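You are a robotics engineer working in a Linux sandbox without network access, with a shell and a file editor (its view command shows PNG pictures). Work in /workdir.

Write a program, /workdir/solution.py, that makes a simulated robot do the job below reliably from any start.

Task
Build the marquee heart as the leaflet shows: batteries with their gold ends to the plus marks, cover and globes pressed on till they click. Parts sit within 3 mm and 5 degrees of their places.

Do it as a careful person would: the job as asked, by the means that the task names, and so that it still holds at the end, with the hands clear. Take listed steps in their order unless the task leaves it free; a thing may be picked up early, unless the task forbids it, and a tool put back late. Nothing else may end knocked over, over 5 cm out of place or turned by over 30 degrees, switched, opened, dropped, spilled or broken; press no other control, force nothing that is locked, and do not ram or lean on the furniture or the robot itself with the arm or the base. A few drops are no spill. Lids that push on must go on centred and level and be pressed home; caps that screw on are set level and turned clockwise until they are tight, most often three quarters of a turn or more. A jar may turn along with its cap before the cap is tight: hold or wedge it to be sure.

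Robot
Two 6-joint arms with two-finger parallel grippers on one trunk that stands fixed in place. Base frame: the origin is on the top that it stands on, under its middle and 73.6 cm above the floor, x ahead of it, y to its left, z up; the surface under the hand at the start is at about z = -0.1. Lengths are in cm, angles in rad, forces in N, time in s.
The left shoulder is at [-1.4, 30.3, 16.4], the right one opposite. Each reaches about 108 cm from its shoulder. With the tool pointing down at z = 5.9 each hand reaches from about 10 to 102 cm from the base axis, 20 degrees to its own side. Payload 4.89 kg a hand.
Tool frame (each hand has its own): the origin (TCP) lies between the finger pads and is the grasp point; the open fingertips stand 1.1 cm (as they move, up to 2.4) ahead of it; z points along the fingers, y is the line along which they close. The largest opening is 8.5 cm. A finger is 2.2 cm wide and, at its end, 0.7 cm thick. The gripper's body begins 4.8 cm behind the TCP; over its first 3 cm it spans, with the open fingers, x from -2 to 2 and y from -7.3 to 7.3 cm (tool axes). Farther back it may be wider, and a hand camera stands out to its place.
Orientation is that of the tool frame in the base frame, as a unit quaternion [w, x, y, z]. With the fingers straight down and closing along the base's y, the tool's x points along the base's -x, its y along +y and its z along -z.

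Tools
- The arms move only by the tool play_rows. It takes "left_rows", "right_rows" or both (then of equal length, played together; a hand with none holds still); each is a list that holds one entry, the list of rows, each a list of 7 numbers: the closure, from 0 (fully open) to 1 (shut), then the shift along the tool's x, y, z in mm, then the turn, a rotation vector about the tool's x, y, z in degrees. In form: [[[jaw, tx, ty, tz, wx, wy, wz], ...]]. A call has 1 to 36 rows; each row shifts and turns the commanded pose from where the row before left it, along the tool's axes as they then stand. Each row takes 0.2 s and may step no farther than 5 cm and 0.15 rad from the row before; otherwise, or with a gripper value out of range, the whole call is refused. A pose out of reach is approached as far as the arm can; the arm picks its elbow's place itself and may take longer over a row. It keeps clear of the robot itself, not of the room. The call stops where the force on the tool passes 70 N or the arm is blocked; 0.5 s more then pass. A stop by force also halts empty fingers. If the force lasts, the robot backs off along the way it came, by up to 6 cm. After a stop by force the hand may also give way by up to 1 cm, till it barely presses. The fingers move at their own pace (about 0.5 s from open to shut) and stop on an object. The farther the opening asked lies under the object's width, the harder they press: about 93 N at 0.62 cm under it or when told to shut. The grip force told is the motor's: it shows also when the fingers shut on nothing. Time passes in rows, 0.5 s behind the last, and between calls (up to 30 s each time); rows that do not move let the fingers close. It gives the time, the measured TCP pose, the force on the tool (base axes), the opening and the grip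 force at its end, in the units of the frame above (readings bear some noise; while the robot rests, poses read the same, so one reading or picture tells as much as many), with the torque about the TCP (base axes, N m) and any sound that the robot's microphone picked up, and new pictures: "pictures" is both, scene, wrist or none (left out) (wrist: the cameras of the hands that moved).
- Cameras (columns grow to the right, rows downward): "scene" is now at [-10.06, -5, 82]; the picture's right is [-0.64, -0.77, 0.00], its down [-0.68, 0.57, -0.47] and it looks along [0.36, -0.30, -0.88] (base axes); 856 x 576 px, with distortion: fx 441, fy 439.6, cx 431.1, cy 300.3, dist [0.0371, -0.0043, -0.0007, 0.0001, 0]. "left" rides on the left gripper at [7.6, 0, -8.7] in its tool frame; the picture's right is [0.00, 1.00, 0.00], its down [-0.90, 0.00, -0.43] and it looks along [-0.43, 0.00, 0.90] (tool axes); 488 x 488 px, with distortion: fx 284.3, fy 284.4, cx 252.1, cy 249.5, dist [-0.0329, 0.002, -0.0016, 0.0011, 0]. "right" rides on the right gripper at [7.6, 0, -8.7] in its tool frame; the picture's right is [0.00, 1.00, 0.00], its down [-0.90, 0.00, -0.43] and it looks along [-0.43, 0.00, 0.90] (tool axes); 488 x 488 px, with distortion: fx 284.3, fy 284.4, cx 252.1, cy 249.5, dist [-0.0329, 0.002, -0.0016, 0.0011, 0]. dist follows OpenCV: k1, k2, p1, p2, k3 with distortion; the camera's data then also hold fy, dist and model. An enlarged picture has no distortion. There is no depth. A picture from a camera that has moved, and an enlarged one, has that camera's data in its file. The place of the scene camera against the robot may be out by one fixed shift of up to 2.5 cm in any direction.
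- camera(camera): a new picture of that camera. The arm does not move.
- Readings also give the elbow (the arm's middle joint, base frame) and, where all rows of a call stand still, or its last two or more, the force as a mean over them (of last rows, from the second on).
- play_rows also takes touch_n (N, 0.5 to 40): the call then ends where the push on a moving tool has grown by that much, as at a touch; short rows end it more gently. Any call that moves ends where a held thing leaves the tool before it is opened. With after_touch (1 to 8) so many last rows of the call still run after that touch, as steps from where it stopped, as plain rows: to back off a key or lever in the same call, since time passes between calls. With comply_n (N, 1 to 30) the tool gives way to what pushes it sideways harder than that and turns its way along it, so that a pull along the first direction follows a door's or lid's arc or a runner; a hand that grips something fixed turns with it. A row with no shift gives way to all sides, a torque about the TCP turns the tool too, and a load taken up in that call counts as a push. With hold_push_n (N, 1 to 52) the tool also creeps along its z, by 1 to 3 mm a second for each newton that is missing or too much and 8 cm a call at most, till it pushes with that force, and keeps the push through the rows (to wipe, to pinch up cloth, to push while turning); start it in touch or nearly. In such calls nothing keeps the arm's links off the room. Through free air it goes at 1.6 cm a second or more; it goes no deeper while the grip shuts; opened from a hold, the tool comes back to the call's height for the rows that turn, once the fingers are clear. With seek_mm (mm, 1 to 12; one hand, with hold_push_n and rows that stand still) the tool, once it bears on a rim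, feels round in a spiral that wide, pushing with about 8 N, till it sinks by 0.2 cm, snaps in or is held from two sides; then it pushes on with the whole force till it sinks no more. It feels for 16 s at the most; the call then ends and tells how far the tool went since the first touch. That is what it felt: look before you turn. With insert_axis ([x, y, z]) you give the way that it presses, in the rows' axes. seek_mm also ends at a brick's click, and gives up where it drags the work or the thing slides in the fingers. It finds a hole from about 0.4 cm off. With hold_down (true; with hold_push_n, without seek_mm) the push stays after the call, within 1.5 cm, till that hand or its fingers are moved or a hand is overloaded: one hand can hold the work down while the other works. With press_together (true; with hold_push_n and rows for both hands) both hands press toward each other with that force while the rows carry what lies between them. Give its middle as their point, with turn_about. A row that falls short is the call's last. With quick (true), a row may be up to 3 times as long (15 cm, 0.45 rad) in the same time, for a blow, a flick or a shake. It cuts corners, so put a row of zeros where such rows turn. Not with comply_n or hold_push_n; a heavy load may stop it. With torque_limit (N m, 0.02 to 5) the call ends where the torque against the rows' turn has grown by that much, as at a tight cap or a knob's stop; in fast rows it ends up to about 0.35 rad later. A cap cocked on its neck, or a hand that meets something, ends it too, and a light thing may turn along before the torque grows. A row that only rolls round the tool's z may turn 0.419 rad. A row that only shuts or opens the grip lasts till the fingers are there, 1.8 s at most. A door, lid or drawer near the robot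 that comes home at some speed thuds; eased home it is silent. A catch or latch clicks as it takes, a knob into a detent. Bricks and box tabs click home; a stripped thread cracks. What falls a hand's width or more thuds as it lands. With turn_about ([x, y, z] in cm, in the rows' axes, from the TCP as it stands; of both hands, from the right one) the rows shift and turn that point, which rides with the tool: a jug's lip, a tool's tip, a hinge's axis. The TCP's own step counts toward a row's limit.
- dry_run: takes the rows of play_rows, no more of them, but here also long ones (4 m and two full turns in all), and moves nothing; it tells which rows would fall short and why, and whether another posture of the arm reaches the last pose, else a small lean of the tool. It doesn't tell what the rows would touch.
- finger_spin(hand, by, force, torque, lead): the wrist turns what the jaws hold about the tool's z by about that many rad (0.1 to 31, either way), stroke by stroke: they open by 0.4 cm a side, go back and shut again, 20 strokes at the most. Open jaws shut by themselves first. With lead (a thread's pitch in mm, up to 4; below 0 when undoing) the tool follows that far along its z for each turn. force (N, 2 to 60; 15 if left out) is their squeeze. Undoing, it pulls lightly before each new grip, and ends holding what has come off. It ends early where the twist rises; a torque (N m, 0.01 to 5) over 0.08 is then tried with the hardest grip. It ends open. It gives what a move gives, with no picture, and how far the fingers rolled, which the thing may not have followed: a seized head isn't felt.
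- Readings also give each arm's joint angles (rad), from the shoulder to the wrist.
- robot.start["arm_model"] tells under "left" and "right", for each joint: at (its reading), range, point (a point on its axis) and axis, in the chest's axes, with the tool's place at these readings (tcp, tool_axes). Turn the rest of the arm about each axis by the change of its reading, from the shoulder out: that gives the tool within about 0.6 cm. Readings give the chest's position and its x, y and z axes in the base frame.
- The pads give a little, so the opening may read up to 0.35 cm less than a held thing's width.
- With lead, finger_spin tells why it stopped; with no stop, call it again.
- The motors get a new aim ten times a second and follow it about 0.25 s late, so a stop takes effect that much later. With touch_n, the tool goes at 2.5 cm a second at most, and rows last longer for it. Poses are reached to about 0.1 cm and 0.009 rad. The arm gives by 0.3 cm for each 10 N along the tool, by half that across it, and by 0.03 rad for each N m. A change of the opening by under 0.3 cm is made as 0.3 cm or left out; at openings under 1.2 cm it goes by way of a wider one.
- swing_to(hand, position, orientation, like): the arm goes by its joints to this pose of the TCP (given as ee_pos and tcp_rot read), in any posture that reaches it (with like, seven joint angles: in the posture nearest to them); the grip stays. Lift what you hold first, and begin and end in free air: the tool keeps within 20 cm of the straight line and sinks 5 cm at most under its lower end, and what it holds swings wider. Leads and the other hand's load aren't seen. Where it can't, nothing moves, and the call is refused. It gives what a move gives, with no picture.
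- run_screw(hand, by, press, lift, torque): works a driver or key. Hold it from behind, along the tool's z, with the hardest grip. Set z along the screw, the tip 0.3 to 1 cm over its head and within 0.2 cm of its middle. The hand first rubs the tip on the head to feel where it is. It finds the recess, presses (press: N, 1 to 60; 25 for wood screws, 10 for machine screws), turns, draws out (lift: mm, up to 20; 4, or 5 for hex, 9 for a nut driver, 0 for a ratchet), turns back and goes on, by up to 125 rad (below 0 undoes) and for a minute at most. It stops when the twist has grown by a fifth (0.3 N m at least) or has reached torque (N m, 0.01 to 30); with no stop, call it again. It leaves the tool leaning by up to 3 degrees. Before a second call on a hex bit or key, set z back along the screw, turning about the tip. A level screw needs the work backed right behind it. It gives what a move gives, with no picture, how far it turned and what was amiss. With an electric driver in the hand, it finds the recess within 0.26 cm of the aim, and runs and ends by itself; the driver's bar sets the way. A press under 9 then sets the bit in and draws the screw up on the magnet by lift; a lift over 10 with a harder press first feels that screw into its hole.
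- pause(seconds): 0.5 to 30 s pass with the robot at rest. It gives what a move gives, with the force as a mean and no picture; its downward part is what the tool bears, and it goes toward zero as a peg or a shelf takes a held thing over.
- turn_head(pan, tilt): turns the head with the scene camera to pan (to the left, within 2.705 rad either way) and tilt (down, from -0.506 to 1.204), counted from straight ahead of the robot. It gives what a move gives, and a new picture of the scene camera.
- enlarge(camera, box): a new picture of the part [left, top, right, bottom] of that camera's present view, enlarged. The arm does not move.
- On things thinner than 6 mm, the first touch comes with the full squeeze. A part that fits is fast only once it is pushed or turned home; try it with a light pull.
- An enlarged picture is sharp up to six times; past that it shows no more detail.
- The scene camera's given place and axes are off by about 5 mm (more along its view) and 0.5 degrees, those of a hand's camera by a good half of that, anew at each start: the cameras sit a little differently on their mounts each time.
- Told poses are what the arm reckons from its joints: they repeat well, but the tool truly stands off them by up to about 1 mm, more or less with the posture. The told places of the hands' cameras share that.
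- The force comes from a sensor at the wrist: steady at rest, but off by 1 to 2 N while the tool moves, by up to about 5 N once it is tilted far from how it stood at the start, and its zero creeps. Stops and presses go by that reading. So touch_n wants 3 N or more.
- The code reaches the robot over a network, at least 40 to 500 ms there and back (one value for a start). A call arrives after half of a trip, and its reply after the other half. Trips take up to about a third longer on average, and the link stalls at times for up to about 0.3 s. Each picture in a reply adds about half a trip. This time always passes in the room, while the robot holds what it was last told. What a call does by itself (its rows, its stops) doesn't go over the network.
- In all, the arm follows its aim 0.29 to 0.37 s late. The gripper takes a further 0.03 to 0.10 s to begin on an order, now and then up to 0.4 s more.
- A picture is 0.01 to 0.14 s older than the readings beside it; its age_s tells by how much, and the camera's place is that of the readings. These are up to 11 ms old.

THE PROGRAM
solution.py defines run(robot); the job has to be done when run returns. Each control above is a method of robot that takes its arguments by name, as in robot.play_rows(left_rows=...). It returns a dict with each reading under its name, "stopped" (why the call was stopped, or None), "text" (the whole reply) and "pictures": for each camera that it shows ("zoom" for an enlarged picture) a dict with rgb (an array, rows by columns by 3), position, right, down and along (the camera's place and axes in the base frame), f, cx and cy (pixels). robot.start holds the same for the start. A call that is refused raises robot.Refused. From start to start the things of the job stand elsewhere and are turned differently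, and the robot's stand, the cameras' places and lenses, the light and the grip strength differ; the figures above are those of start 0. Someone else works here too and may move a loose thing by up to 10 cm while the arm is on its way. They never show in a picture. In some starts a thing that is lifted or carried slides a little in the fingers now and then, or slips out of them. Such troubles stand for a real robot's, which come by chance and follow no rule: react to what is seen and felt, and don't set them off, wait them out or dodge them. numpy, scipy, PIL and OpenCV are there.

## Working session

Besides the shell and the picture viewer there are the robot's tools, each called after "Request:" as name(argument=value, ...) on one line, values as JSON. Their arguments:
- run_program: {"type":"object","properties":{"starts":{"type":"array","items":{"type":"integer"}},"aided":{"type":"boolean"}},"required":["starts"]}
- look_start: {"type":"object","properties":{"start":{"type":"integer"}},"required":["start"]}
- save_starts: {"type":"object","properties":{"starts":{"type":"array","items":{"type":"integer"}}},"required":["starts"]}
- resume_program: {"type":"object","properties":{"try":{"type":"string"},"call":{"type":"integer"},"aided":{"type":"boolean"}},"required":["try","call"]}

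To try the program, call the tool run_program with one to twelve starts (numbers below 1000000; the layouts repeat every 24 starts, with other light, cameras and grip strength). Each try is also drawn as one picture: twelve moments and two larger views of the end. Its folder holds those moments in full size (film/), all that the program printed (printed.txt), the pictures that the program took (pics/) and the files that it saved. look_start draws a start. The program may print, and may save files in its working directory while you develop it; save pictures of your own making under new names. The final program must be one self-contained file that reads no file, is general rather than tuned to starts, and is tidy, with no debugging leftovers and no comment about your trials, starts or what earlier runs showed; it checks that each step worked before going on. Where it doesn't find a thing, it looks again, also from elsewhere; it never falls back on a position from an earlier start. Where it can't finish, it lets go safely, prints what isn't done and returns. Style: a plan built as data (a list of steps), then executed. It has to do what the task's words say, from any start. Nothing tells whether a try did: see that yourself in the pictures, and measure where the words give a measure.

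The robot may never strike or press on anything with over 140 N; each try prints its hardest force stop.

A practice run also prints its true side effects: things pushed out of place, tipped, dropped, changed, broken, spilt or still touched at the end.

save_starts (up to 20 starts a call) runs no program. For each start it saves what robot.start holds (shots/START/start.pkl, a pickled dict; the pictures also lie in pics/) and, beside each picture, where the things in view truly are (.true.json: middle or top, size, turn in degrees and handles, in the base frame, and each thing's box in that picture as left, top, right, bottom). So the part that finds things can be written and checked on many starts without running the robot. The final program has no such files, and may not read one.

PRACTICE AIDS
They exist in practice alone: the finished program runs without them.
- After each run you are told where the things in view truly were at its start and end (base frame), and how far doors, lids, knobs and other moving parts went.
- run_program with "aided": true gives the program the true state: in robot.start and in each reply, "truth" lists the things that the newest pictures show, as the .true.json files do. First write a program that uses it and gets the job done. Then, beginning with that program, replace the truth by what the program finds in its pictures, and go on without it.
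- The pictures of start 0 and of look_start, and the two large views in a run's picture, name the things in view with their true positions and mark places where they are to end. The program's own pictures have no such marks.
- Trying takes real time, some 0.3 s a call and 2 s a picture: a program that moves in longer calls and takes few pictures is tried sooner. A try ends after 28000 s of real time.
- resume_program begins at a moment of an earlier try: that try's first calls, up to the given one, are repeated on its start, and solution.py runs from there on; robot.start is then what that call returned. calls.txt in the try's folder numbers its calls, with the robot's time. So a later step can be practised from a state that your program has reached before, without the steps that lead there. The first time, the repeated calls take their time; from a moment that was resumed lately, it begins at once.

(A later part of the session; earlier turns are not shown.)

```bash
cd /workdir && cat src/10_geom* src/15_view* src/17_chart*
```

```text
"""Builds the marquee heart: batteries, cover, face, white globes, yellow globes.

Lengths are in cm, angles in rad and forces in N. Poses are 4 x 4 matrices in the
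robot's base frame. The kit's frame lies on the board under the middle of the battery
box, with x toward the heart's notch and z up.
"""
from copy import copy
from dataclasses import dataclass
from functools import cached_property
from itertools import islice, product

import cv2
import numpy as np
from scipy import ndimage
from scipy.spatial.transform import Rotation

DEG = np.pi / 180
EX, EY, EZ = np.eye(3)
NO_BALLS = np.zeros((0, 4))


class Setback(Exception):
    """A step did not go as planned; it may be tried again."""


class NotThere(Setback):
    """A close look does not show a part where one was thought to lie."""


# ---------------------------------------------------------------- geometry

def unit(v):
    v = np.asarray(v, float)
    return v / np.maximum(np.linalg.norm(v, axis=-1, keepdims=True), 1e-12)


def length(v):
    return np.linalg.norm(v, axis=-1)


def heading(v):
    return np.arctan2(v[1], v[0])


def level(yaw):
    return np.array([np.cos(yaw), np.sin(yaw), 0.0])


def between(a, b):
    return np.arccos(np.clip(unit(a) @ unit(b), -1, 1))


def turn(vector):
    return cv2.Rodrigues(np.array(vector, float))[0]


def turn_vector(rotation):
    return Rotation.from_matrix(rotation).as_rotvec()


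def swing(a, b):
    """The smallest rotation that takes direction a to direction b."""
    axis = np.cross(a, b)
    if length(axis) < 1e-9:
        axis = np.cross(a, EX if abs(a[0]) < 0.9 else EY)
    return turn(unit(axis) * between(a, b))


def pose(position=(0, 0, 0), rotation=np.eye(3)):
    result = np.eye(4)
    result[:3, :3], result[:3, 3] = rotation, position
    return result


def inverse(frame):
    return pose(-frame[:3, :3].T @ frame[:3, 3], frame[:3, :3].T)


def apply(frame, points):
    return np.asarray(points, float) @ frame[:3, :3].T + frame[:3, 3]


def shifted(frame, by):
    return pose(frame[:3, 3] + by, frame[:3, :3])


def nudged(frame, twist):
    """The frame, shifted and turned along its own axes."""
    return frame @ pose(twist[:3], turn(twist[3:6]))


def pinned(rotation, local, target):
    """The pose with this rotation that has its local point at the target."""
    return pose(np.asarray(target) - rotation @ np.asarray(local), rotation)


def blend(a, b, share):
    rotation = a[:3, :3] @ turn(share * turn_vector(a[:3, :3].T @ b[:3, :3]))
    return pose(a[:3, 3] + share * (b[:3, 3] - a[:3, 3]), rotation)


def attitude(yaw, lean=0.0, roll=0.0):
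    """Tool axes with the fingers down; a positive lean raises the camera's side."""
    return turn(yaw * EZ) @ np.diag([-1.0, 1, -1]) @ turn(lean * EY) @ turn(roll * EX)


def ring(radius, z=0.0, count=24):
    a = np.arange(count) * 2 * np.pi / count
    return np.c_[radius * np.cos(a), radius * np.sin(a), np.full(count, z)]


def grid(*axes):
    return np.stack(np.meshgrid(*axes, indexing='ij'), -1).reshape(-1, len(axes)).astype(float)


def balls(points, radius):
    points = np.atleast_2d(points)
    return np.c_[points, np.full(len(points), radius)]


def carried(frame, body):
    """A set of balls, given in the frame's axes, in the axes that the frame is given in."""
    return np.c_[apply(frame, body[:, :3]), body[:, 3]]


def all_round(count):
    """Directions spread evenly over the sphere."""
    z, angle = 1 - (2 * np.arange(count) + 1) / count, np.arange(count) * np.pi * (3 - np.sqrt(5))
    return np.c_[np.sqrt(1 - z * z) * np.cos(angle), np.sqrt(1 - z * z) * np.sin(angle), z]

# ---------------------------------------------------------------- pictures

TONE_WEIGHTS = np.array([1.0, 1.5, 1.5])
MOUNT_DOUBT, VIEW_DOUBT = (0.4, 0.4, 0.4, 0.006, 0.006, 0.006), (0.04, 0.04, 0.1)


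def camera_pose(data):
    axes = Rotation.from_matrix(np.c_[data['right'], data['down'], data['along']]).as_matrix()
    return pose(data['position'], axes)


class View:
    """A picture together with the camera that took it."""

    def __init__(self, data, frame):
        self.rgb, self.frame = data['rgb'], frame
        self.focal, self.middle = data['f'], np.array([data['cx'], data['cy']])
        self.tool, self.gap, self.white = None, FULL_GAP, None

    def twin(self):
        """The same picture, with a camera of its own to move."""
        other = copy(self)
        other.tones = self.tones
        return other

    @property
    def eye(self):
        return self.frame[:3, 3]

    def scale(self, point):
        """Pixels per cm at that point."""
        return self.focal / max((np.asarray(point) - self.eye) @ self.frame[:3, 2], 1.0)

    def project(self, points):
        local = (np.asarray(points, float) - self.eye) @ self.frame[:3, :3]
        return np.clip(local[..., :2] / np.maximum(local[..., 2:], 1e-3), -2, 2) * self.focal + self.middle

    def on_level(self, pixels, z):
        """The points at this height that the pixels show."""
        rays = (np.asarray(pixels) - self.middle) / self.focal @ self.frame[:3, :2].T + self.frame[:3, 2]
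        return self.eye + rays * (z - self.eye[2]) / np.minimum(rays[..., 2:], -1e-3)

    def contains(self, pixels, border=2):
        return ((pixels >= border) & (pixels < np.array(self.rgb.shape[1::-1]) - 1 - border)).all(-1)

    def shows(self, points, border=2):
        """Which points lie in the picture and are not hidden by the hand's own fingers."""
        points = np.asarray(points, float)
        seen = self.contains(self.project(points), border)
        if self.tool is not None:
            boxes = gripper_boxes(self.gap)[:6] + np.array([[-0.05], [0.05]])
            for side in ((1, 1, 1), (1, -1, 1)):
                eye, local = apply(inverse(self.tool), self.eye) * side, apply(inverse(self.tool), points) * side
                for box in boxes:
                    seen &= ~behind_box(eye, local, *box)
        return seen

    @cached_property
    def tones(self):
        """Log brightness, redness (against green) and yellowness (green against blue) of each pixel."""
        r, g, b = np.moveaxis(np.log(cv2.GaussianBlur(self.rgb.astype(np.float32), (0, 0), 0.9) + 10), -1, 0)
        return np.dstack([(r + 2 * g + b) / 4, r - g, g - b])

    def sample(self, pixels, image=None):
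        image = self.tones if image is None else image
        flat = np.asarray(pixels, np.float32).reshape(-1, 2)
        padded = np.resize(flat, (len(flat) // 256 + 1, 256, 2))
        values = cv2.remap(image, padded, None, cv2.INTER_LINEAR, borderMode=cv2.BORDER_REPLICATE)
        return values.reshape((-1,) + image.shape[2:])[:len(flat)].reshape(np.shape(pixels)[:-1] + image.shape[2:])

    def tone(self, points):
        return np.median(self.sample(self.project(points)), 0)


def behind_box(eye, points, low, high):
    """Which of the sight lines from the eye to the points pass through the box."""
    span = points - eye
    span = np.where(np.abs(span) < 1e-9, 1e-9, span)
    a, b = (low - eye) / span, (high - eye) / span
    return np.maximum(np.minimum(a, b).max(-1), 0) < np.minimum(np.maximum(a, b).min(-1), 1)


# ---------------------------------------------------------------- fitting outlines to pictures

def strokes(corners, shade=0, step=0.3, closed=True):
    """Cuts a polygon into rows of start, end and shade (1: lighter inside, -1: darker, 0: either)."""
    corners = np.asarray(corners, float)
    rows = []
    for a, b in zip(corners, np.roll(corners, -1, 0)[:len(corners) if closed else -1]):
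        cuts = np.linspace(a, b, max(1, round(length(b - a) / step)) + 1)
        rows.append(np.c_[cuts[:-1], cuts[1:], np.full(len(cuts) - 1, shade)])
    return np.vstack(rows)


def middles(lines):
    return (lines[:, :3] + lines[:, 3:6]) / 2


def flattened(points, eye):
    """The points as an eye that looks at the origin sees them, to the scale of things at the origin."""
    local = (points - eye) @ swing(EZ, unit(-eye))
    return (length(eye) * local[:, :2] / local[:, 2:]).astype(np.float32)


def silhouette(corners, eye):
    return corners[cv2.convexHull(flattened(corners, eye), returnPoints=False)[:, 0]]


def find_edges(view, frame, lines, reach):
    """Looks across each stroke for an edge within reach (cm) of where the frame puts it."""
    world = apply(frame, middles(lines))
    scale = view.scale(world.mean(0))
    steps = max(3, int(np.ceil(reach * scale)))
    lines = lines[view.shows(world, min(steps, 8))]
    if not len(lines):
        return None
    a, b = view.project(apply(frame, lines[:, :3])), view.project(apply(frame, lines[:, 3:6]))
    normal = unit(b - a) @ np.array([[0.0, 1], [-1, 0]])
    offsets = np.arange(-steps - 3, steps + 4)
    along = a[:, None] + np.array([0.2, 0.5, 0.8])[:, None] * (b - a)[:, None]
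    profile = view.sample(along[:, :, None] + offsets[:, None] * normal[:, None, None]).mean(1)
    slope = ndimage.gaussian_filter1d(profile, 1.0, axis=1, order=1)[:, 2:-2]
    offsets, shade = offsets[2:-2], lines[:, 6:]
    strength = np.where(shade == 0, length(slope * TONE_WEIGHTS), -shade * slope[..., 0])
    inner = strength[:, 1:-1]
    peaks = np.where((inner >= strength[:, :-2]) & (inner >= strength[:, 2:]), inner, 0)
    best = 1 + np.argmax(peaks * (1 - 0.5 * (offsets[1:-1] / steps) ** 2), axis=1)
    left, top, right = (strength[np.arange(len(lines)), best + k] for k in (-1, 0, 1))
    offset = offsets[best] + np.clip(0.5 * (right - left) / np.maximum(2 * top - left - right, 1e-6), -0.5, 0.5)
    found = (top > 0.012) & (top >= left) & (top >= right)
    return Edges(view, middles(lines), (a + b) / 2 + offset[:, None] * normal, normal / scale, found)


@dataclass
class Edges:
    """Points of a model's outline, and where one view shows them."""
    view: View
    points: np.ndarray
    pixels: np.ndarray
    normals: np.ndarray
    found: np.ndarray

    def errors(self, frame):
        return ((self.view.project(apply(frame, self.points)) - self.pixels) * self.normals).sum(1)


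def fit_outline(views, outline, frame, reaches, spread=(1, 1, 1, 0.5, 0.5, 0.5), calibrate=False):
    """Moves a model's frame till its outline lies on the edges in the views.

    outline(eye) gives the strokes as seen from a point in the model's axes, and spread how
    far the first frame may be out. Of several views, each may be a little off its told place.
    With calibrate, the camera's place on the hand is fitted too and the views are corrected.
    Returns the frame and the share of the outline that was found.
    """
    first, share, trials = frame, 0.0, [view.twin() for view in views]
    spread = np.r_[spread, MOUNT_DOUBT if calibrate else (), VIEW_DOUBT * len(views) if len(views) > 1 else ()]
    x, sways = np.zeros(len(spread)), 12 if calibrate else 6

    def errors(x, edges):
        mount = nudged(np.eye(4), x[6:]) if calibrate else np.eye(4)
        for trial, view, sway in zip(trials, views, x[sways:].reshape(-1, 3)):
            trial.frame = view.frame @ shifted(mount, sway)
        moved = nudged(first, x)
        return np.concatenate([e.errors(moved) for e in edges])

    for reach in reaches:
        edges = [find_edges(view, frame, outline(apply(inverse(frame), view.eye)), reach) for view in trials]
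        edges = [e for e in edges if e is not None]
        if not edges:
            return frame, 0.0
        found = np.concatenate([e.found for e in edges])
        base = errors(x, edges)
        slopes = np.array([errors(x + 1e-4 * step, edges) - base for step in np.eye(len(x))]).T / 1e-4
        move = np.zeros(len(x))
        for width in reach * np.array([1, 0.5, 0.3, 0.2, 0.2]):
            weight = found / (1 + ((base + slopes @ move) / width) ** 2) ** 2 / 0.05 ** 2
            move = -np.linalg.solve((slopes.T * weight) @ slopes + np.diag(spread ** -2.0),
                                    (slopes.T * weight) @ base + x / spread ** 2)
        x = x + move
        frame = nudged(first, x)
        tolerance = np.maximum(0.03, 0.9 * np.concatenate([length(e.normals) for e in edges]))
        share = float(np.sum(found & (np.abs(errors(x, edges)) < tolerance)) / max(len(found), 12))
    if calibrate:
        for view in views:
            view.frame = nudged(view.frame, x[6:])
    return frame, share


def edge_score(view, frame, lines, reach=0.15):
    """How well the strokes part unlike tones, from 0 to 1."""
    lines = lines[view.shows(apply(frame, middles(lines)))]
    a, b = view.project(apply(frame, lines[:, :3])), view.project(apply(frame, lines[:, 3:6]))
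    across = reach * view.scale(frame[:3, 3]) * unit(b - a) @ np.array([[0.0, 1], [-1, 0]])
    leap = length((view.sample((a + b) / 2 + across) - view.sample((a + b) / 2 - across)) * (0.5, 2, 2))
    return float(np.mean(np.tanh(leap / 0.4))) if len(lines) else 0.0

# ---------------------------------------------------------------- searching pictures

class Chart:
    """A view laid flat on a level, in which shapes are looked for by the run of their edges."""

    def __init__(self, view, z, cell):
        self.z, self.cell = z, cell
        rows, columns = view.rgb.shape[:2]
        corners = view.on_level(grid((0, columns), (0, rows)), z)[:, :2]
        reach = 1.15 * (view.eye[2] - z)
        self.low, high = np.clip([corners.min(0), corners.max(0)], view.eye[:2] - reach, view.eye[:2] + reach)
        xs, ys = (np.arange(a, b + cell, cell) for a, b in zip(self.low, high))
        blur = 0.4 * cell * view.focal / (view.eye[2] - z)
        tones = view.sample(view.project(grid(xs, ys, [z])), cv2.GaussianBlur(view.tones, (0, 0), blur))
        tones = tones.reshape(len(xs), len(ys), 3) * TONE_WEIGHTS
        gx, gy = (ndimage.gaussian_filter(tones, (0.8, 0.8, 0), order) for order in ((1, 0, 0), (0, 1, 0)))
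        power = (gx * gx + gy * gy).sum(-1, keepdims=True) + 0.03 ** 2
        self.grain = np.dstack([(gx * gx - gy * gy).sum(-1), (2 * gx * gy).sum(-1)]) / power

    def matches(self, lines, yaws, least):
        """Frames at which the strokes lie on edges, with their scores from 0 to 1, the best first."""
        half = int(length(middles(lines)[:, :2]).max() / self.cell) + 2
        scores = []
        for yaw in yaws:
            rotation = turn(yaw * EZ)
            cells = np.round((middles(lines) @ rotation.T)[:, :2] / self.cell).astype(int) + half
            angle = 2 * (heading((lines[:, 3:6] - lines[:, :3]).T) + yaw + np.pi / 2)
            kernel = np.zeros((2 * half + 1, 2 * half + 1, 2), np.float32)
            np.add.at(kernel, tuple(cells.T), np.c_[np.cos(angle), np.sin(angle)] / len(lines))
            scores.append(sum(cv2.filter2D(self.grain[..., k].astype(np.float32), -1, kernel[..., k],
                                           borderType=cv2.BORDER_CONSTANT) for k in (0, 1)))
        best, which = np.max(scores, 0), np.argmax(scores, 0)
        peaks = np.argwhere((best > least) & (best == ndimage.maximum_filter(best, 7)))
        found = [(pose((*(self.low + self.cell * peak), self.z), turn(yaws[which[tuple(peak)]] * EZ)),
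                  float(best[tuple(peak)])) for peak in peaks]
        return sorted(found, key=lambda match: -match[1])[:60]
```

```bash
cd /workdir && cat dev/mk.sh dev/ed.py dev/dbg.py dev/L.py dev/mc.py dev/sf.py
```

```text
#!/bin/sh
cd /workdir
python3 - "$@" <<'P'
import glob,sys
s='\n\n\n'.join(open(f).read().strip('\n') for f in sorted(glob.glob('src/*.py')))+'\n'
for a in sys.argv[1:]: s+=open(f'dev/{a}.py').read()
compile(s,'solution.py','exec'); open('solution.py','w').write(s)
P
python3 dev/chk.py | grep -E "UNDEF|Error" 
import glob
def sub(old,new,count=1):
    hits=[p for p in sorted(glob.glob('/workdir/src/*.py')) if old in open(p).read()]
    assert len(hits)==1,(len(hits),old[:80])
    s=open(hits[0]).read(); assert count!=1 or s.count(old)==1,('many',old[:80])
    open(hits[0],'w').write(s.replace(old,new))
def cut(start,end,new):
    hits=[p for p in sorted(glob.glob('/workdir/src/*.py')) if start in open(p).read()]
    assert len(hits)==1,(len(hits),start)
    s=open(hits[0]).read(); assert s.count(start)==1,start; i=s.index(start); j=s.index(end,i+len(start)) if end else len(s)
    open(hits[0],'w').write(s[:i]+new+s[j:])

# ---- development hooks
import pickle as _pk, time as _time, sys as _sys
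class _Spy:
    def __init__(s,robot):
        s._r=robot; s.start=robot.start; s.Refused=robot.Refused; s.n=0; s.limit=1900; s.last=robot.start; s.clock=0
    def __getattr__(s,name):
        f=getattr(s._r,name)
        def g(**k):
            if s.n>=s.limit: raise SystemExit('call limit')
            s.n+=1; r=f(**k); s.last=r; s.clock=r.get('clock',s.clock)
            odd=[l[:230] for l in r['text'].split('\n') if not l.startswith(('left_','right_','chest','head','clock','taken','stops so far','hardest press')) and 'joints allow' not in l and 'times; it has' not in l and 'as much as was asked' not in l and 'every row' not in l]
            if odd: print(f'   [call {s.n} {name}]',odd[:3])
            return r
        return g
G={}
def wrap(a): return (a+np.pi)%(2*np.pi)-np.pi
_pic=Hand.picture
def _picture(self,target,span=np.inf):
    v=_pic(self,target,span)
    r=self.robot.last; d=dict(list(r['pictures'].values())[0]); d['rgb']=cv2.imencode('.jpg',np.ascontiguousarray(d['rgb'][...,::-1]),[cv2.IMWRITE_JPEG_QUALITY,95,cv2.IMWRITE_JPEG_SAMPLING_FACTOR,cv2.IMWRITE_JPEG_SAMPLING_FACTOR_444])[1]
    tag=_sys._getframe(1).f_code.co_name.strip('<>_')
    v.id=self.robot.n; G['bench']=self.bench
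    _pk.dump(dict(data=d,frame=v.frame,tool=v.tool,gap=v.gap,white=v.white,hand=self.name,target=target,truth=r.get('truth'),kit=self.bench.kit,board=self.bench.board,leaflet=self.bench.leaflet,fitted=[(p.kind.name,p.frame) for p in self.bench.fitted.values()]),open(f'v{self.robot.n:04d}_{tag}.pkl','wb'))
    return v
Hand.picture=_picture
np.set_printoptions(precision=2,suppress=True,linewidth=170)
def _logfit(kind,views,g,f,s,who,guesses):
    kit=G['bench'].kit; ref=views[0].tool if 'grip' in who else kit; ax=0 if kind is BATTERY else 2
    ang=between(f[:3,ax],g[:3,ax]) if kind not in(COVER,FACE) else kind.skew(f,g)
    print(f'  {views[0].id} {who} {kind.name} {s:.2f} at',apply(inverse(ref),f[:3,3]),'moved',(f[:3,3]-g[:3,3])@ref[:3,:3],f'{ang/DEG:.1f}deg tilt {between(f[:3,ax],EZ)/DEG:.0f}')
    _pk.dump(dict(kind=kind.name,ids=[v.id for v in views],guesses=guesses,frame=f,share=s),open(f'f{views[0].id:04d}_{who}.pkl','wb'))
_fp,_rp=fit_part,refit_part
def fit_part(kind,views,guesses):
    f,s=_fp(kind,views,guesses); _logfit(kind,views,guesses[0],f,s,_sys._getframe(1).f_code.co_name.replace('seek_part','study'),guesses); return f,s
def refit_part(kind,views,g,*a):
    f,s=_rp(kind,views,g,*a); _logfit(kind,views,g,f,s,_sys._getframe(1).f_code.co_name,[g]); return f,s
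_fo=fit_outline
def fit_outline(views,outline,frame,*a,**k):
    f,s=_fo(views,outline,frame,*a,**k); who=_sys._getframe(1).f_code.co_name
    if getattr(outline,'__name__','')=='shell_outline' and (who=='calibrate' or s<.75 or length(f[:3,3]-frame[:3,3])>.04): print(f'  {views[0].id} {who} shell {s:.2f}',f[:3,3],'moved',f[:3,3]-frame[:3,3],turn_vector(frame[:3,:3].T@f[:3,:3])/DEG)
    return f,s
def _wrap(cls,name,before=None,after=None):
    f=getattr(cls,name)
    def g(self,*a,**k):
        if before: before(self,*a,**k)
        r=f(self,*a,**k)
        if after: after(self,r,*a,**k)
        return r
    setattr(cls,name,g)
def _att(t): return f'yaw {wrap(heading(t[:3,1])-np.pi/2)/DEG:.0f} lean {np.arcsin(t[2,0])/DEG:.0f} roll {np.arcsin(t[2,1])/DEG:.0f}'
_wrap(Builder,'do',lambda s,st:print(f'== {st.name} call {s.robot.n} t {s.robot.clock:.0f} cpu {_time.process_time():.0f}'))
_wrap(Builder,'approach',None,lambda s,g,*a:print(f'  {s.robot.n} grip {s.hand.name} {_att(g.tool)} w {g.width:.2f} open {g.opening:.2f} cost {g.cost:.2f}'))
_wrap(Builder,'set_down',lambda s,*a:print(f'  {s.robot.n} SET DOWN'))
_wrap(Lookout,'survey',None,lambda s,r,*a:print(f'  {s.robot.n} survey',' '.join(f'{p.kind.name[0]}{apply(inverse(s.bench.kit),p.position)[:2].round().astype(int).tolist()}'+('?' if p.doubt>.5 else '') for p in s.bench.loose),'leaflet',apply(inverse(s.bench.kit),s.bench.leaflet[:3,3])))
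_wrap(Builder,'insert',lambda s,st,t:(G.update(seat=t),print(f'  {s.robot.n} insert {_att(t)} gap {s.hand.gap}')))
_wrap(Builder,'press',lambda s,kind,home,f0,*a:G.update(home=home,f0=f0,p0=s.hand.measured()[:3,3],trace=[f'{s.hand.aim[2,3]-home:.2f}']),lambda s,r,*a:print('    press',' '.join(G.pop('trace'))))
_wrap(Builder,'press_home',lambda s,*a:print(f'  {s.robot.n} PRESS HOME'))
def _slid(h,r,*a,**k):
    if 'trace' in G: G['trace'].append(f"{h.measured()[2,3]-G['home']:.2f}/{(h.read('force')-G['f0'])[2]:.0f}N({length((h.measured()[:3,3]-G['p0'])[:2])*100:.0f},{length((h.read('force')-G['f0'])[:2]):.0f})")
    elif _sys._getframe(2).f_code.co_name=='insert' and k.get('touch_n'): print('    touch',r,h.aim[:3,3]-G['seat'][:3,3])
_wrap(Hand,'slide',None,_slid)
_log=open('log.txt','w'); _print=print
def print(*a):
    _print(*a,file=_log,flush=True)
    if not str(a[0]).startswith((' ','=')): _print(*a)
_run=run
def run(robot):
    robot=_Spy(robot)
    try: _run(robot)
    finally: print(f'END calls {robot.n} t {robot.clock:.0f} cpu {_time.process_time():.0f}')
_pl=Hand._play
def _play(h,poses,**o):
    a=h.aim
    try: return _pl(h,poses,**o)
    except Setback:
        print(f'  {h.robot.n} STOP from',a[:3,3],_att(a),'to',poses[-1][:3,3],_att(poses[-1]),len(poses),'now',h.aim[:3,3],_att(h.aim),'q',h.q,'want',h.linkage.joints(poses[-1],0),'F',h.read('force'),'gap',h.gap,[l for l in h.reply['text'].split('\n') if not l.startswith(('left_','right_','chest','head','clock','taken'))]); raise
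Hand._play=_play
import glob,pickle,sys,os
_src=''.join(open(f).read() for f in sorted(glob.glob('/workdir/src/*.py')))
exec(compile(_src,'sol','exec'))
np.set_printoptions(precision=2,suppress=True,linewidth=190)
def load(f):
    d=pickle.load(open(f,'rb')); dd=dict(d['data']); dd['rgb']=np.ascontiguousarray(cv2.imdecode(dd['rgb'],1)[...,::-1])
    v=View(dd,d['frame']); v.tool=d['tool']; v.gap=d['gap']; v.white=d.get('white'); v.d=d; v.file=f; return v
def startview(s,c):
    p=pickle.load(open(f'/workdir/shots/{s}/start.pkl','rb'))['pictures'][c]; return View(p,camera_pose(p))
def sheet(ims,out,cols,size=None,labels=None):
    ims=[np.ascontiguousarray(i if i.ndim==3 else np.dstack([i]*3)) for i in ims]
    if size: ims=[cv2.resize(i,(size,int(size*i.shape[0]/i.shape[1])),interpolation=cv2.INTER_AREA) for i in ims]
    h=max(i.shape[0] for i in ims);w=max(i.shape[1] for i in ims)
    W=np.zeros((h*((len(ims)+cols-1)//cols),w*cols,3),np.uint8)
    for k,i in enumerate(ims):
        i=i.copy()
        if labels: cv2.putText(i,str(labels[k]),(2,11),0,.38,(255,255,0),1)
        W[k//cols*h:k//cols*h+i.shape[0],k%cols*w:k%cols*w+i.shape[1]]=i
    cv2.imwrite('/workdir/pics/'+out+'.png',W[...,::-1])
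def calrun(d):
    kit,c=pickle.load(open('/workdir/dev/cal.pkl','rb'))[d]; kit=shifted(kit,-.1*EZ)
    def ld(pat):
        o=[load(f) for f in sorted(glob.glob(d+'/*'+pat+'.pkl'))]
        for v in o: v.frame=v.frame@c
        return o
    return kit,ld
RUNS=sorted(glob.glob('runs/009*'))
from types import SimpleNamespace as NS
def rebuild(f):
    """a Builder in the state of a saved view (no loose parts)"""
    v=load(f); n=int(f.split('start')[1].split('/')[0])%24
    st=pickle.load(open(f'/workdir/shots/{n}/start.pkl','rb'))
    B=Builder(NS(start=st,Refused=KeyError)); b=B.bench; b.kit=v.d['kit']; b.board=v.d.get('board',b.kit); b.leaflet=v.d['leaflet']; K={k.name:k for k in KINDS}
    b.fitted={i:Part(K[k],fr,True) for i,(k,fr) in enumerate(v.d['fitted'])}; b.plus_marks=[np.array([x,-4.095,.42]) for x in SLOTS]
    def put(h,t): h.aim=t; h.reply=dict(h.reply); h.reply[h.name+'_joint angles']=np.insert(h.linkage.joints(t,-.1),2,0); h.allowed=lambda p:True
    B.hand=getattr(b,v.d['hand']); put(B.hand,v.tool); B.hand.white=v.white
    o=b.other(B.hand); o.travel_to_any=lambda ps:put(o,next(ps)); o.aim=pose(); B.park(o,b.kit[1,3]); del o.travel_to_any
    return B,v
def V(run,i): return glob.glob(f"runs/{run.replace('_','_start')}/v{i:04d}*")[0]
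def FIT(run,i): return pickle.load(open(glob.glob(f"runs/{run.replace('_','_start')}/f{i:04d}*")[0],'rb'))
from itertools import islice
"""Monte Carlo: is there a grip for a part anywhere? mc.py seed0 seed1"""
from mock import *
REG={BATTERY:((-27,10),(-44,-7)),COVER:((-23,-3),(-43,-18)),WHITE_GLOBE:((-15,22),(-48,6))}
def sample(rng,B,kind):
    b=B.bench
    while True:
        p=apply(b.board,(rng.uniform(*REG[kind][0]),rng.uniform(*REG[kind][1]),0)); R=turn(rng.uniform(-3.2,3.2)*EZ)
        if kind is WHITE_GLOBE: R=R@turn(rng.choice([76,90])*DEG*EY)
        if depth_in(RIM_OUTSIDE,[apply(inverse(b.kit),p)])[0]>0: continue
        fl=b.board[2,3]-(BOARD_THICKNESS if b.off_board(p)>0 else 0)
        p[2]=fl+kind.rest; part=Part(kind,pose(p,R),True)
        if min(length((part.body[:,:3]-h.linkage.shoulder)[:,:2]).min() for h in b.hands)<9.5: continue
        if ball_gap(part.body,np.vstack([HEAD_STAND,carried(b.kit,SHELL_BODY),carried(b.board,BOARD_BODY),carried(b.leaflet,LEAFLET_BODY)]))>-0.12: return part
def one(seed):
    rng=np.random.default_rng(seed); B,lay=make(rng); b=B.bench; plan=make_plan(b.plus_marks)
    st=[plan[0],plan[0],plan[2],plan[4],plan[4]][seed%5]; part=sample(rng,B,st.kind); b.loose=[part]
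    return B,lay,st,part
if __name__=='__main__':
  n={}
  for seed in range(int(sys.argv[1]),int(sys.argv[2])):
    B,lay,st,part=one(seed); b=B.bench; B.seatings=lambda *a:[1]; cs=[]
    for h in ([b.right] if lay[1]<-20 else b.hands[::-1]):
        B.hand=h; g=next(B.grips(part,st),None)
        if g: cs.append(g.cost); break
    n.setdefault(st.kind.name,[]).append(cs[0] if cs else 99)
    if not cs: print(seed,st.kind.name,lay,apply(inverse(b.kit),part.position).round(1),'dBase %.1f'%length((part.position-b.right.linkage.shoulder)[:2]),'edge %.1f'%b.off_board(part.position),'shell %.1f'%-depth_in(RIM_OUTSIDE,[apply(inverse(b.kit),part.position)])[0],flush=True)
  print({k:(len(v),int((np.array(v)>90).sum())) for k,v in n.items()})
# show fits: sf.py run size cols id id ...   (id: a fit or a view)
from L import *
d=sys.argv[1] if '/' in sys.argv[1] else glob.glob('runs/'+sys.argv[1].replace('_','_start'))[0]
K={k.name:k for k in KINDS}; ims=[];lab=[]
for i in sys.argv[4:]:
    fs=glob.glob(f'{d}/f{int(i):04d}*.pkl')
    if not fs: v=load(glob.glob(f'{d}/v{int(i):04d}*')[0]); ims.append(v.rgb); lab.append(v.file.split('/')[-1][1:-4]); continue
    F=pickle.load(open(fs[0],'rb'))
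    for j in F['ids']:
        v=load(glob.glob(f'{d}/v{j:04d}*')[0]); im=v.rgb.copy(); f=F['frame']
        for p in v.project(apply(f,middles(K[F['kind']].outline(apply(inverse(f),v.eye))))): cv2.circle(im,tuple(int(x*16) for x in p),24,(255,0,255),-1,cv2.LINE_AA,4)
        ims.append(im); lab.append(v.file.split('/')[-1][1:-4]+f" {F['share']:.2f}")
sheet(ims,'a',int(sys.argv[3]),int(sys.argv[2]),lab)
```

```bash
cd /workdir && grep -h "has not taken" runs/0{14,15,18,24}*/log.txt | sort | uniq -c; grep -c "PRESS HOME" runs/024*/log.txt; grep -h " insert " runs/0{18,24}*/log.txt | awk '{g=$10; r=$8<0?-$8:$8; k=(g<1.6)?"batt":(g<2.7?"globe":(g<3.5?"face":"cover")); n[k" roll "r]++; m[k" gap "sprintf("%.1f",g)]++} END{for(i in n) print i, n[i]; for(i in m) print i, m[i]}' | sort -k1,1 -k2,2 -k3,3n | tr '\n' ';'
```

```text
      2 white globe 1: the white globe has not taken its seat
      1 white globe 5: the white globe has not taken its seat
runs/024_start31/log.txt:10
runs/024_start35/log.txt:2
runs/024_start36/log.txt:1
runs/024_start37/log.txt:4
runs/024_start38/log.txt:2
runs/024_start41/log.txt:11
runs/024_start43/log.txt:4
runs/024_start44/log.txt:6
runs/024_start45/log.txt:6
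runs/024_start47/log.txt:0
batt gap 1.4 26;batt gap 1.5 1;batt roll -0 10;batt roll 0 11;batt roll 3 1;batt roll 4 2;batt roll 6 1;batt roll 7 2;cover gap 6.5 13;cover roll -0 8;cover roll 0 4;cover roll 1 1;face gap 3.0 13;face roll -0 7;face roll 0 5;face roll 1 1;globe gap 2.0 110;globe gap 2.1 19;globe gap 2.6 1;globe roll -0 47;globe roll 0 48;globe roll 1 32;globe roll 3 1;globe roll 14 1;globe roll 25 1;
```

```bash
cd /workdir && grep -h -B6 -A5 "PRESS HOME" runs/024*/log.txt | grep -E "inspect|PRESS|heard" | cut -c1-140 | head -60
```

```text
  216 inspect white globe 0.99 at [-3.94 -4.04  5.55] moved [ 0.03 -0.03  0.12] 0.2deg tilt 0
  220 PRESS HOME
   [call 232 play_rows] ['heard: snap']
  237 inspect white globe 0.96 at [-3.96 -4.03  5.4 ] moved [ 0.01 -0.02 -0.03] 0.3deg tilt 0
  269 inspect white globe 0.93 at [-3.93  4.    5.54] moved [ 0.04 -0.01  0.11] 0.4deg tilt 0
  273 PRESS HOME
   [call 284 play_rows] ['heard: snap']
  289 inspect white globe 0.96 at [-3.95  4.04  5.44] moved [0.02 0.03 0.01] 0.4deg tilt 0
  327 inspect white globe 0.90 at [ 4.81 -0.02  5.57] moved [-0.04 -0.02  0.14] 0.2deg tilt 0
  331 PRESS HOME
   [call 341 play_rows] ['heard: snap']
  346 inspect white globe 0.89 at [4.83 0.02 5.46] moved [-0.02  0.02  0.03] 0.2deg tilt 0
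  401 inspect white globe 0.97 at [ 5.18 -9.33  5.55] moved [-0.01  0.02  0.12] 0.1deg tilt 0
  405 PRESS HOME
   [call 418 play_rows] ['heard: snap']
  423 inspect white globe 0.93 at [ 5.19 -9.37  5.47] moved [ 0.   -0.02  0.04] 0.1deg tilt 0
  457 inspect white globe 0.99 at [5.17 9.34 5.59] moved [-0.02 -0.01  0.16] 0.2deg tilt 0
  462 PRESS HOME
   [call 475 play_rows] ['heard: snap']
  480 inspect white globe 0.94 at [5.14 9.35 5.46] moved [-0.05  0.    0.03] 0.3deg tilt 0
  554 inspect yellow globe 0.96 at [-7.98  0.    5.57] moved [0.02 0.   0.14] 0.7deg tilt 1
  559 PRESS HOME
   [call 570 play_rows] ['heard: snap']
  576 inspect yellow globe 0.96 at [-7.97  0.03  5.38] moved [ 0.03  0.03 -0.05] 0.6deg tilt 1
  609 inspect yellow globe 1.00 at [ 0.09 -8.04  5.53] moved [ 0.04 -0.    0.1 ] 0.2deg tilt 0
  613 PRESS HOME
   [call 622 play_rows] ['heard: snap']
  627 inspect yellow globe 0.93 at [ 0.06 -8.04  5.4 ] moved [ 0.01  0.   -0.03] 0.2deg tilt 0
  680 inspect yellow globe 0.99 at [0.02 8.   5.54] moved [-0.03 -0.04  0.11] 0.3deg tilt 0
  684 PRESS HOME
   [call 694 play_rows] ['heard: snap']
  700 inspect yellow globe 0.97 at [0.01 8.03 5.44] moved [-0.04 -0.01  0.01] 0.3deg tilt 0
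  756 inspect yellow globe 0.99 at [ 7.75 -4.74  5.57] moved [-0.    0.    0.14] 0.2deg tilt 0
  760 PRESS HOME
   [call 773 play_rows] ['heard: snap']
  778 inspect yellow globe 0.94 at [ 7.72 -4.72  5.46] moved [-0.03  0.02  0.03] 0.2deg tilt 0
  833 inspect yellow globe 0.97 at [7.7  4.74 5.6 ] moved [-0.05 -0.    0.17] 0.2deg tilt 0
  837 PRESS HOME
   [call 848 play_rows] ['heard: snap']
  853 inspect yellow globe 0.97 at [7.71 4.75 5.47] moved [-0.04  0.01  0.04] 0.2deg tilt 0
  66 inspect battery 0.69 at [-1.12  0.03  1.8 ] moved [ 0.03 -0.02  0.34] 0.2deg tilt 90
  71 PRESS HOME
   [call 81 play_rows] ['heard: snap']
  86 inspect battery 0.66 at [-1.11  0.04  1.42] moved [ 0.04 -0.01 -0.04] 0.2deg tilt 90
  120 inspect battery 0.64 at [1.11 0.05 1.74] moved [-0.04 -0.    0.28] 0.3deg tilt 90
  124 PRESS HOME
   [call 132 play_rows] ['heard: snap']
  137 inspect battery 0.67 at [1.15 0.02 1.39] moved [ 0.   -0.03 -0.07] 0.1deg tilt 90
  98 inspect battery 0.72 at [1.15 0.04 1.52] moved [ 0.   -0.01  0.06] 0.2deg tilt 90
  102 PRESS HOME
   [call 106 play_rows] ['heard: snap']
  113 inspect battery 0.67 at [1.16 0.02 1.4 ] moved [ 0.01 -0.03 -0.06] 0.0deg tilt 90
  841 inspect white globe 1.00 at [-3.79 -3.79  5.31] moved [ 0.18  0.22 -0.12] 4.7deg tilt 5
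  845 PRESS HOME
  862 inspect white globe 0.99 at [-3.78 -3.78  5.27] moved [ 0.19  0.23 -0.16] 4.8deg tilt 5
  866 PRESS HOME
  883 inspect white globe 0.97 at [-3.75 -3.78  5.27] moved [ 0.22  0.23 -0.16] 4.7deg tilt 5
  924 inspect white globe 0.95 at [-4.31 -3.96  5.67] moved [-0.34  0.05  0.24] 3.4deg tilt 4
  928 PRESS HOME
  950 inspect white globe 0.93 at [-4.26 -3.99  5.54] moved [-0.29  0.02  0.11] 0.2deg tilt 0
```

```bash
cd /workdir && grep -h -B5 -A8 "STOP" runs/024_start38/log.txt | cut -c1-520; grep -l "has not taken" runs/0*/log.txt; grep -h -B3 -A6 "STOP" runs/024_start44/log.txt | cut -c1-420 | head -30
```

```text
  446 SET DOWN
  455 study yellow globe 1.00 at [  7.93 -17.41   1.46] moved [-0.   -0.    0.01] 17.0deg tilt 0
  460 grip right yaw 108 lean 18 roll 0 w 2.10 open 3.30 cost 0.31
  461 pick yellow globe 1.00 at [  7.91 -17.42   1.46] moved [-0.02 -0.01 -0.  ] 0.0deg tilt 0
   [call 464 play_rows] ['stopped in row 1 (right hand): the force on the tool passed its limit at 70 N (the readings are from after the stop); the commanded pose is now the measured one']
  464 STOP from [ 39.82 -62.23   3.33] yaw 108 lean 18 roll -0 to [ 39.82 -62.23   3.33] yaw 108 lean 18 roll -0 1 now [ 39.79 -62.2    3.36] yaw 108 lean 18 roll 0 q [-0.79  0.1   2.58  2.96  1.72 -2.69] want [-0.8   0.1   2.58  2.96  1.71 -2.69] F [0.  0.6 0.1] gap 2.08 ["right joints allow a turn about the tool's z of: [5.76, -0.349]", 'stops so far: 1, the hardest at 70 N', 'stopped in row 1 (right hand): the force on the tool passed its limit at 70 N (the readings are from after the stop); the commanded pose i
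yellow globe 1: the right arm stopped short: stopped in row 1 (right hand): the force on the tool passed its limit at 70 N (the readings are from after the stop); the commanded pose is now the measured one
  472 study yellow globe 1.00 at [ -2.95 -28.13   1.05] moved [-0.01 -0.    0.03] 11.2deg tilt 90
  477 grip right yaw 118 lean 18 roll 0 w 2.10 open 3.30 cost 2.26
  478 pick yellow globe 0.85 at [ -2.95 -28.11   1.05] moved [-0.    0.02  0.  ] 2.1deg tilt 88
  483 check_grip yellow globe 0.79 at [-0.19  0.    1.81] moved [0.02 0.   0.02] 1.0deg tilt 87
  483 SET DOWN
  493 study yellow globe 0.97 at [ 7.95 20.05  0.97] moved [-0.   -0.    0.01] 3.6deg tilt 90
  498 grip right yaw 39 lean 50 roll 0 w 2.15 open 3.35 cost 1.79
runs/024_start37/log.txt
runs/024_start44/log.txt
  42 grip right yaw 67 lean 35 roll 0 w 1.43 open 2.63 cost 1.42
  43 pick battery 0.94 at [ -5.33 -18.38   0.74] moved [-0.02  0.04  0.01] 0.1deg tilt 90
   [call 47 play_rows] ['stopped in row 3 (right hand): the held thing left the tool; the commanded pose is now the measured one']
  47 STOP from [ 33.18 -63.98   2.78] yaw 67 lean 35 roll 0 to [ 33.18 -63.98   7.28] yaw 67 lean 35 roll 0 3 now [ 33.22 -64.01   7.17] yaw 68 lean 35 roll 0 q [-0.69  0.03  2.58  2.81  2.15 -1.92] want [-0.69  0.02  2.58  2.8   2.15 -1.92] F [-1.7 -0.4  0.8] gap 0.0 ["right joints allow a turn about the tool's z of: [4.887, -1.047]", 'stopped in row 3 (right hand): the held thing left the tool; the commanded pose i
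battery 1: the right arm stopped short: stopped in row 3 (right hand): the held thing left the tool; the commanded pose is now the measured one
  53 study battery 0.47 at [ -5.3  -19.1    0.33] moved [-0.32  0.04 -0.41] 12.7deg tilt 80
  53 study battery 0.77 at [ -5.16 -18.85   0.67] moved [0.14 0.26 0.34] 10.4deg tilt 90
  58 grip right yaw 41 lean 35 roll 0 w 1.43 open 1.93 cost 2.27
  59 pick battery 0.99 at [ -5.17 -18.82   0.67] moved [-0.    0.03  0.  ] 0.1deg tilt 90
  64 check_grip battery 0.94 at [-0.65  0.05  2.64] moved [-0.16  0.05  0.2 ] 7.5deg tilt 82
--
  775 grip right yaw 146 lean 50 roll 0 w 2.10 open 3.30 cost 0.69
  776 pick yellow globe 1.00 at [ -3.48 -31.08   1.07] moved [-0.04  0.04 -0.  ] 0.4deg tilt 89
   [call 780 play_rows] ["right hand out of reach, approached as far as the arm can: row 3 (row 3: the arm would meet the robot's body; short by 0.8 cm and 0.0 rad)"]
  781 STOP from [ 34.51 -75.72   2.51] yaw 146 lean 50 roll -0 to [ 34.51 -75.72   7.01] yaw 146 lean 50 roll -0 3 now [ 34.47 -75.75   6.36] yaw 146 lean 50 roll 0 q [-1.58  0.41  2.79  3.78  0.87  2.37] want [-1.58  0.35  2.79  3.72  0.88  2.37] F [-0.5  1.2 -0.6] gap 2.05 ["right joints allow a turn about the tool's z of: [0.524, -5.411]"]
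yellow globe 3: the right arm stopped short: out of reach
   [call 783 play_rows] ["right hand out of reach, approached as far as the arm can: row 1 (row 1: the arm would meet the robot's body; short by 2.3 cm and 0.0 rad)"]
  784 STOP from [ 34.47 -75.75   6.36] yaw 146 lean 50 roll 0 to [ 34.47 -75.75  10.93] yaw 146 lean 50 roll 0 2 now [ 34.47 -75.75   6.36] yaw 146 lean 50 roll 0 q [-1.58  0.41  2.79  3.78  0.87  2.37] want [-1.59  0.1   2.77  3.46  0.87  2.36] F [-0.4  1.1 -0.4] gap 2.05 ["right joints allow a turn about the tool's z of: [0.524, -5.411]"]
freeing the hand: the right arm stopped short: out of reach
   [call 786 play_rows] ["right hand out of reach, approached as far as the arm can: row 1 (row 1: the arm would meet the robot's body; short by 2.3 cm and 0.0 rad)"]
  787 STOP from [ 34.47 -75.75   6.36] yaw 146 lean 50 roll 0 to [ 34.47 -75.75  10.93] yaw 146 lean 50 roll 0 2 now [ 34.47 -75.75   6.36] yaw 146 lean 50 roll 0 q [-1.58  0.41  2.79  3.78  0.87  2.37] want [-1.58  0.1   2.77  3.46  0.87  2.37] F [-0.4  1.2 -0.3] gap 2.05 ["right joints allow a turn about the tool's z of: [0.524, -5.411]"]
freeing the hand: the right arm stopped short: out of reach
   [call 789 play_rows] ["right hand out of reach, approached as far as the arm can: row 1 (row 1: the arm would meet the robot's body; short by 2.3 cm and 0.0 rad)"]
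  790 STOP from [ 34.47 -75.75   6.36] yaw 146 lean 50 roll 0 to [ 34.47 -75.75  10.93] yaw 146 lean 50 roll 0 2 now [ 34.48 -75.75   6.36] yaw 146 lean 50 roll 0 q [-1.58  0.41  2.79  3.78  0.87  2.37] want [-1.59  0.1   2.77  3.46  0.87  2.36] F [-0.7  1.4 -0.6] gap 2.05 ["right joints allow a turn about the tool's z of: [0.524, -5.411]"]
freeing the hand: the right arm stopped short: out of reach
  790 SET DOWN
  800 study yellow globe 1.00 at [ 11.75 -37.49   1.05] moved [ 0.   -0.01  0.01] 35.6deg tilt 89
  805 grip right yaw 77 lean 45 roll 0 w 2.15 open 3.35 cost 1.87
  806 pick yellow globe 1.00 at [ 11.71 -37.44   1.05] moved [-0.03  0.05  0.  ] 0.7deg tilt 89
  811 check_grip yellow globe 0.97 at [-0.49  0.02  1.82] moved [-0.01  0.02 -0.  ] 0.5deg tilt 88
```

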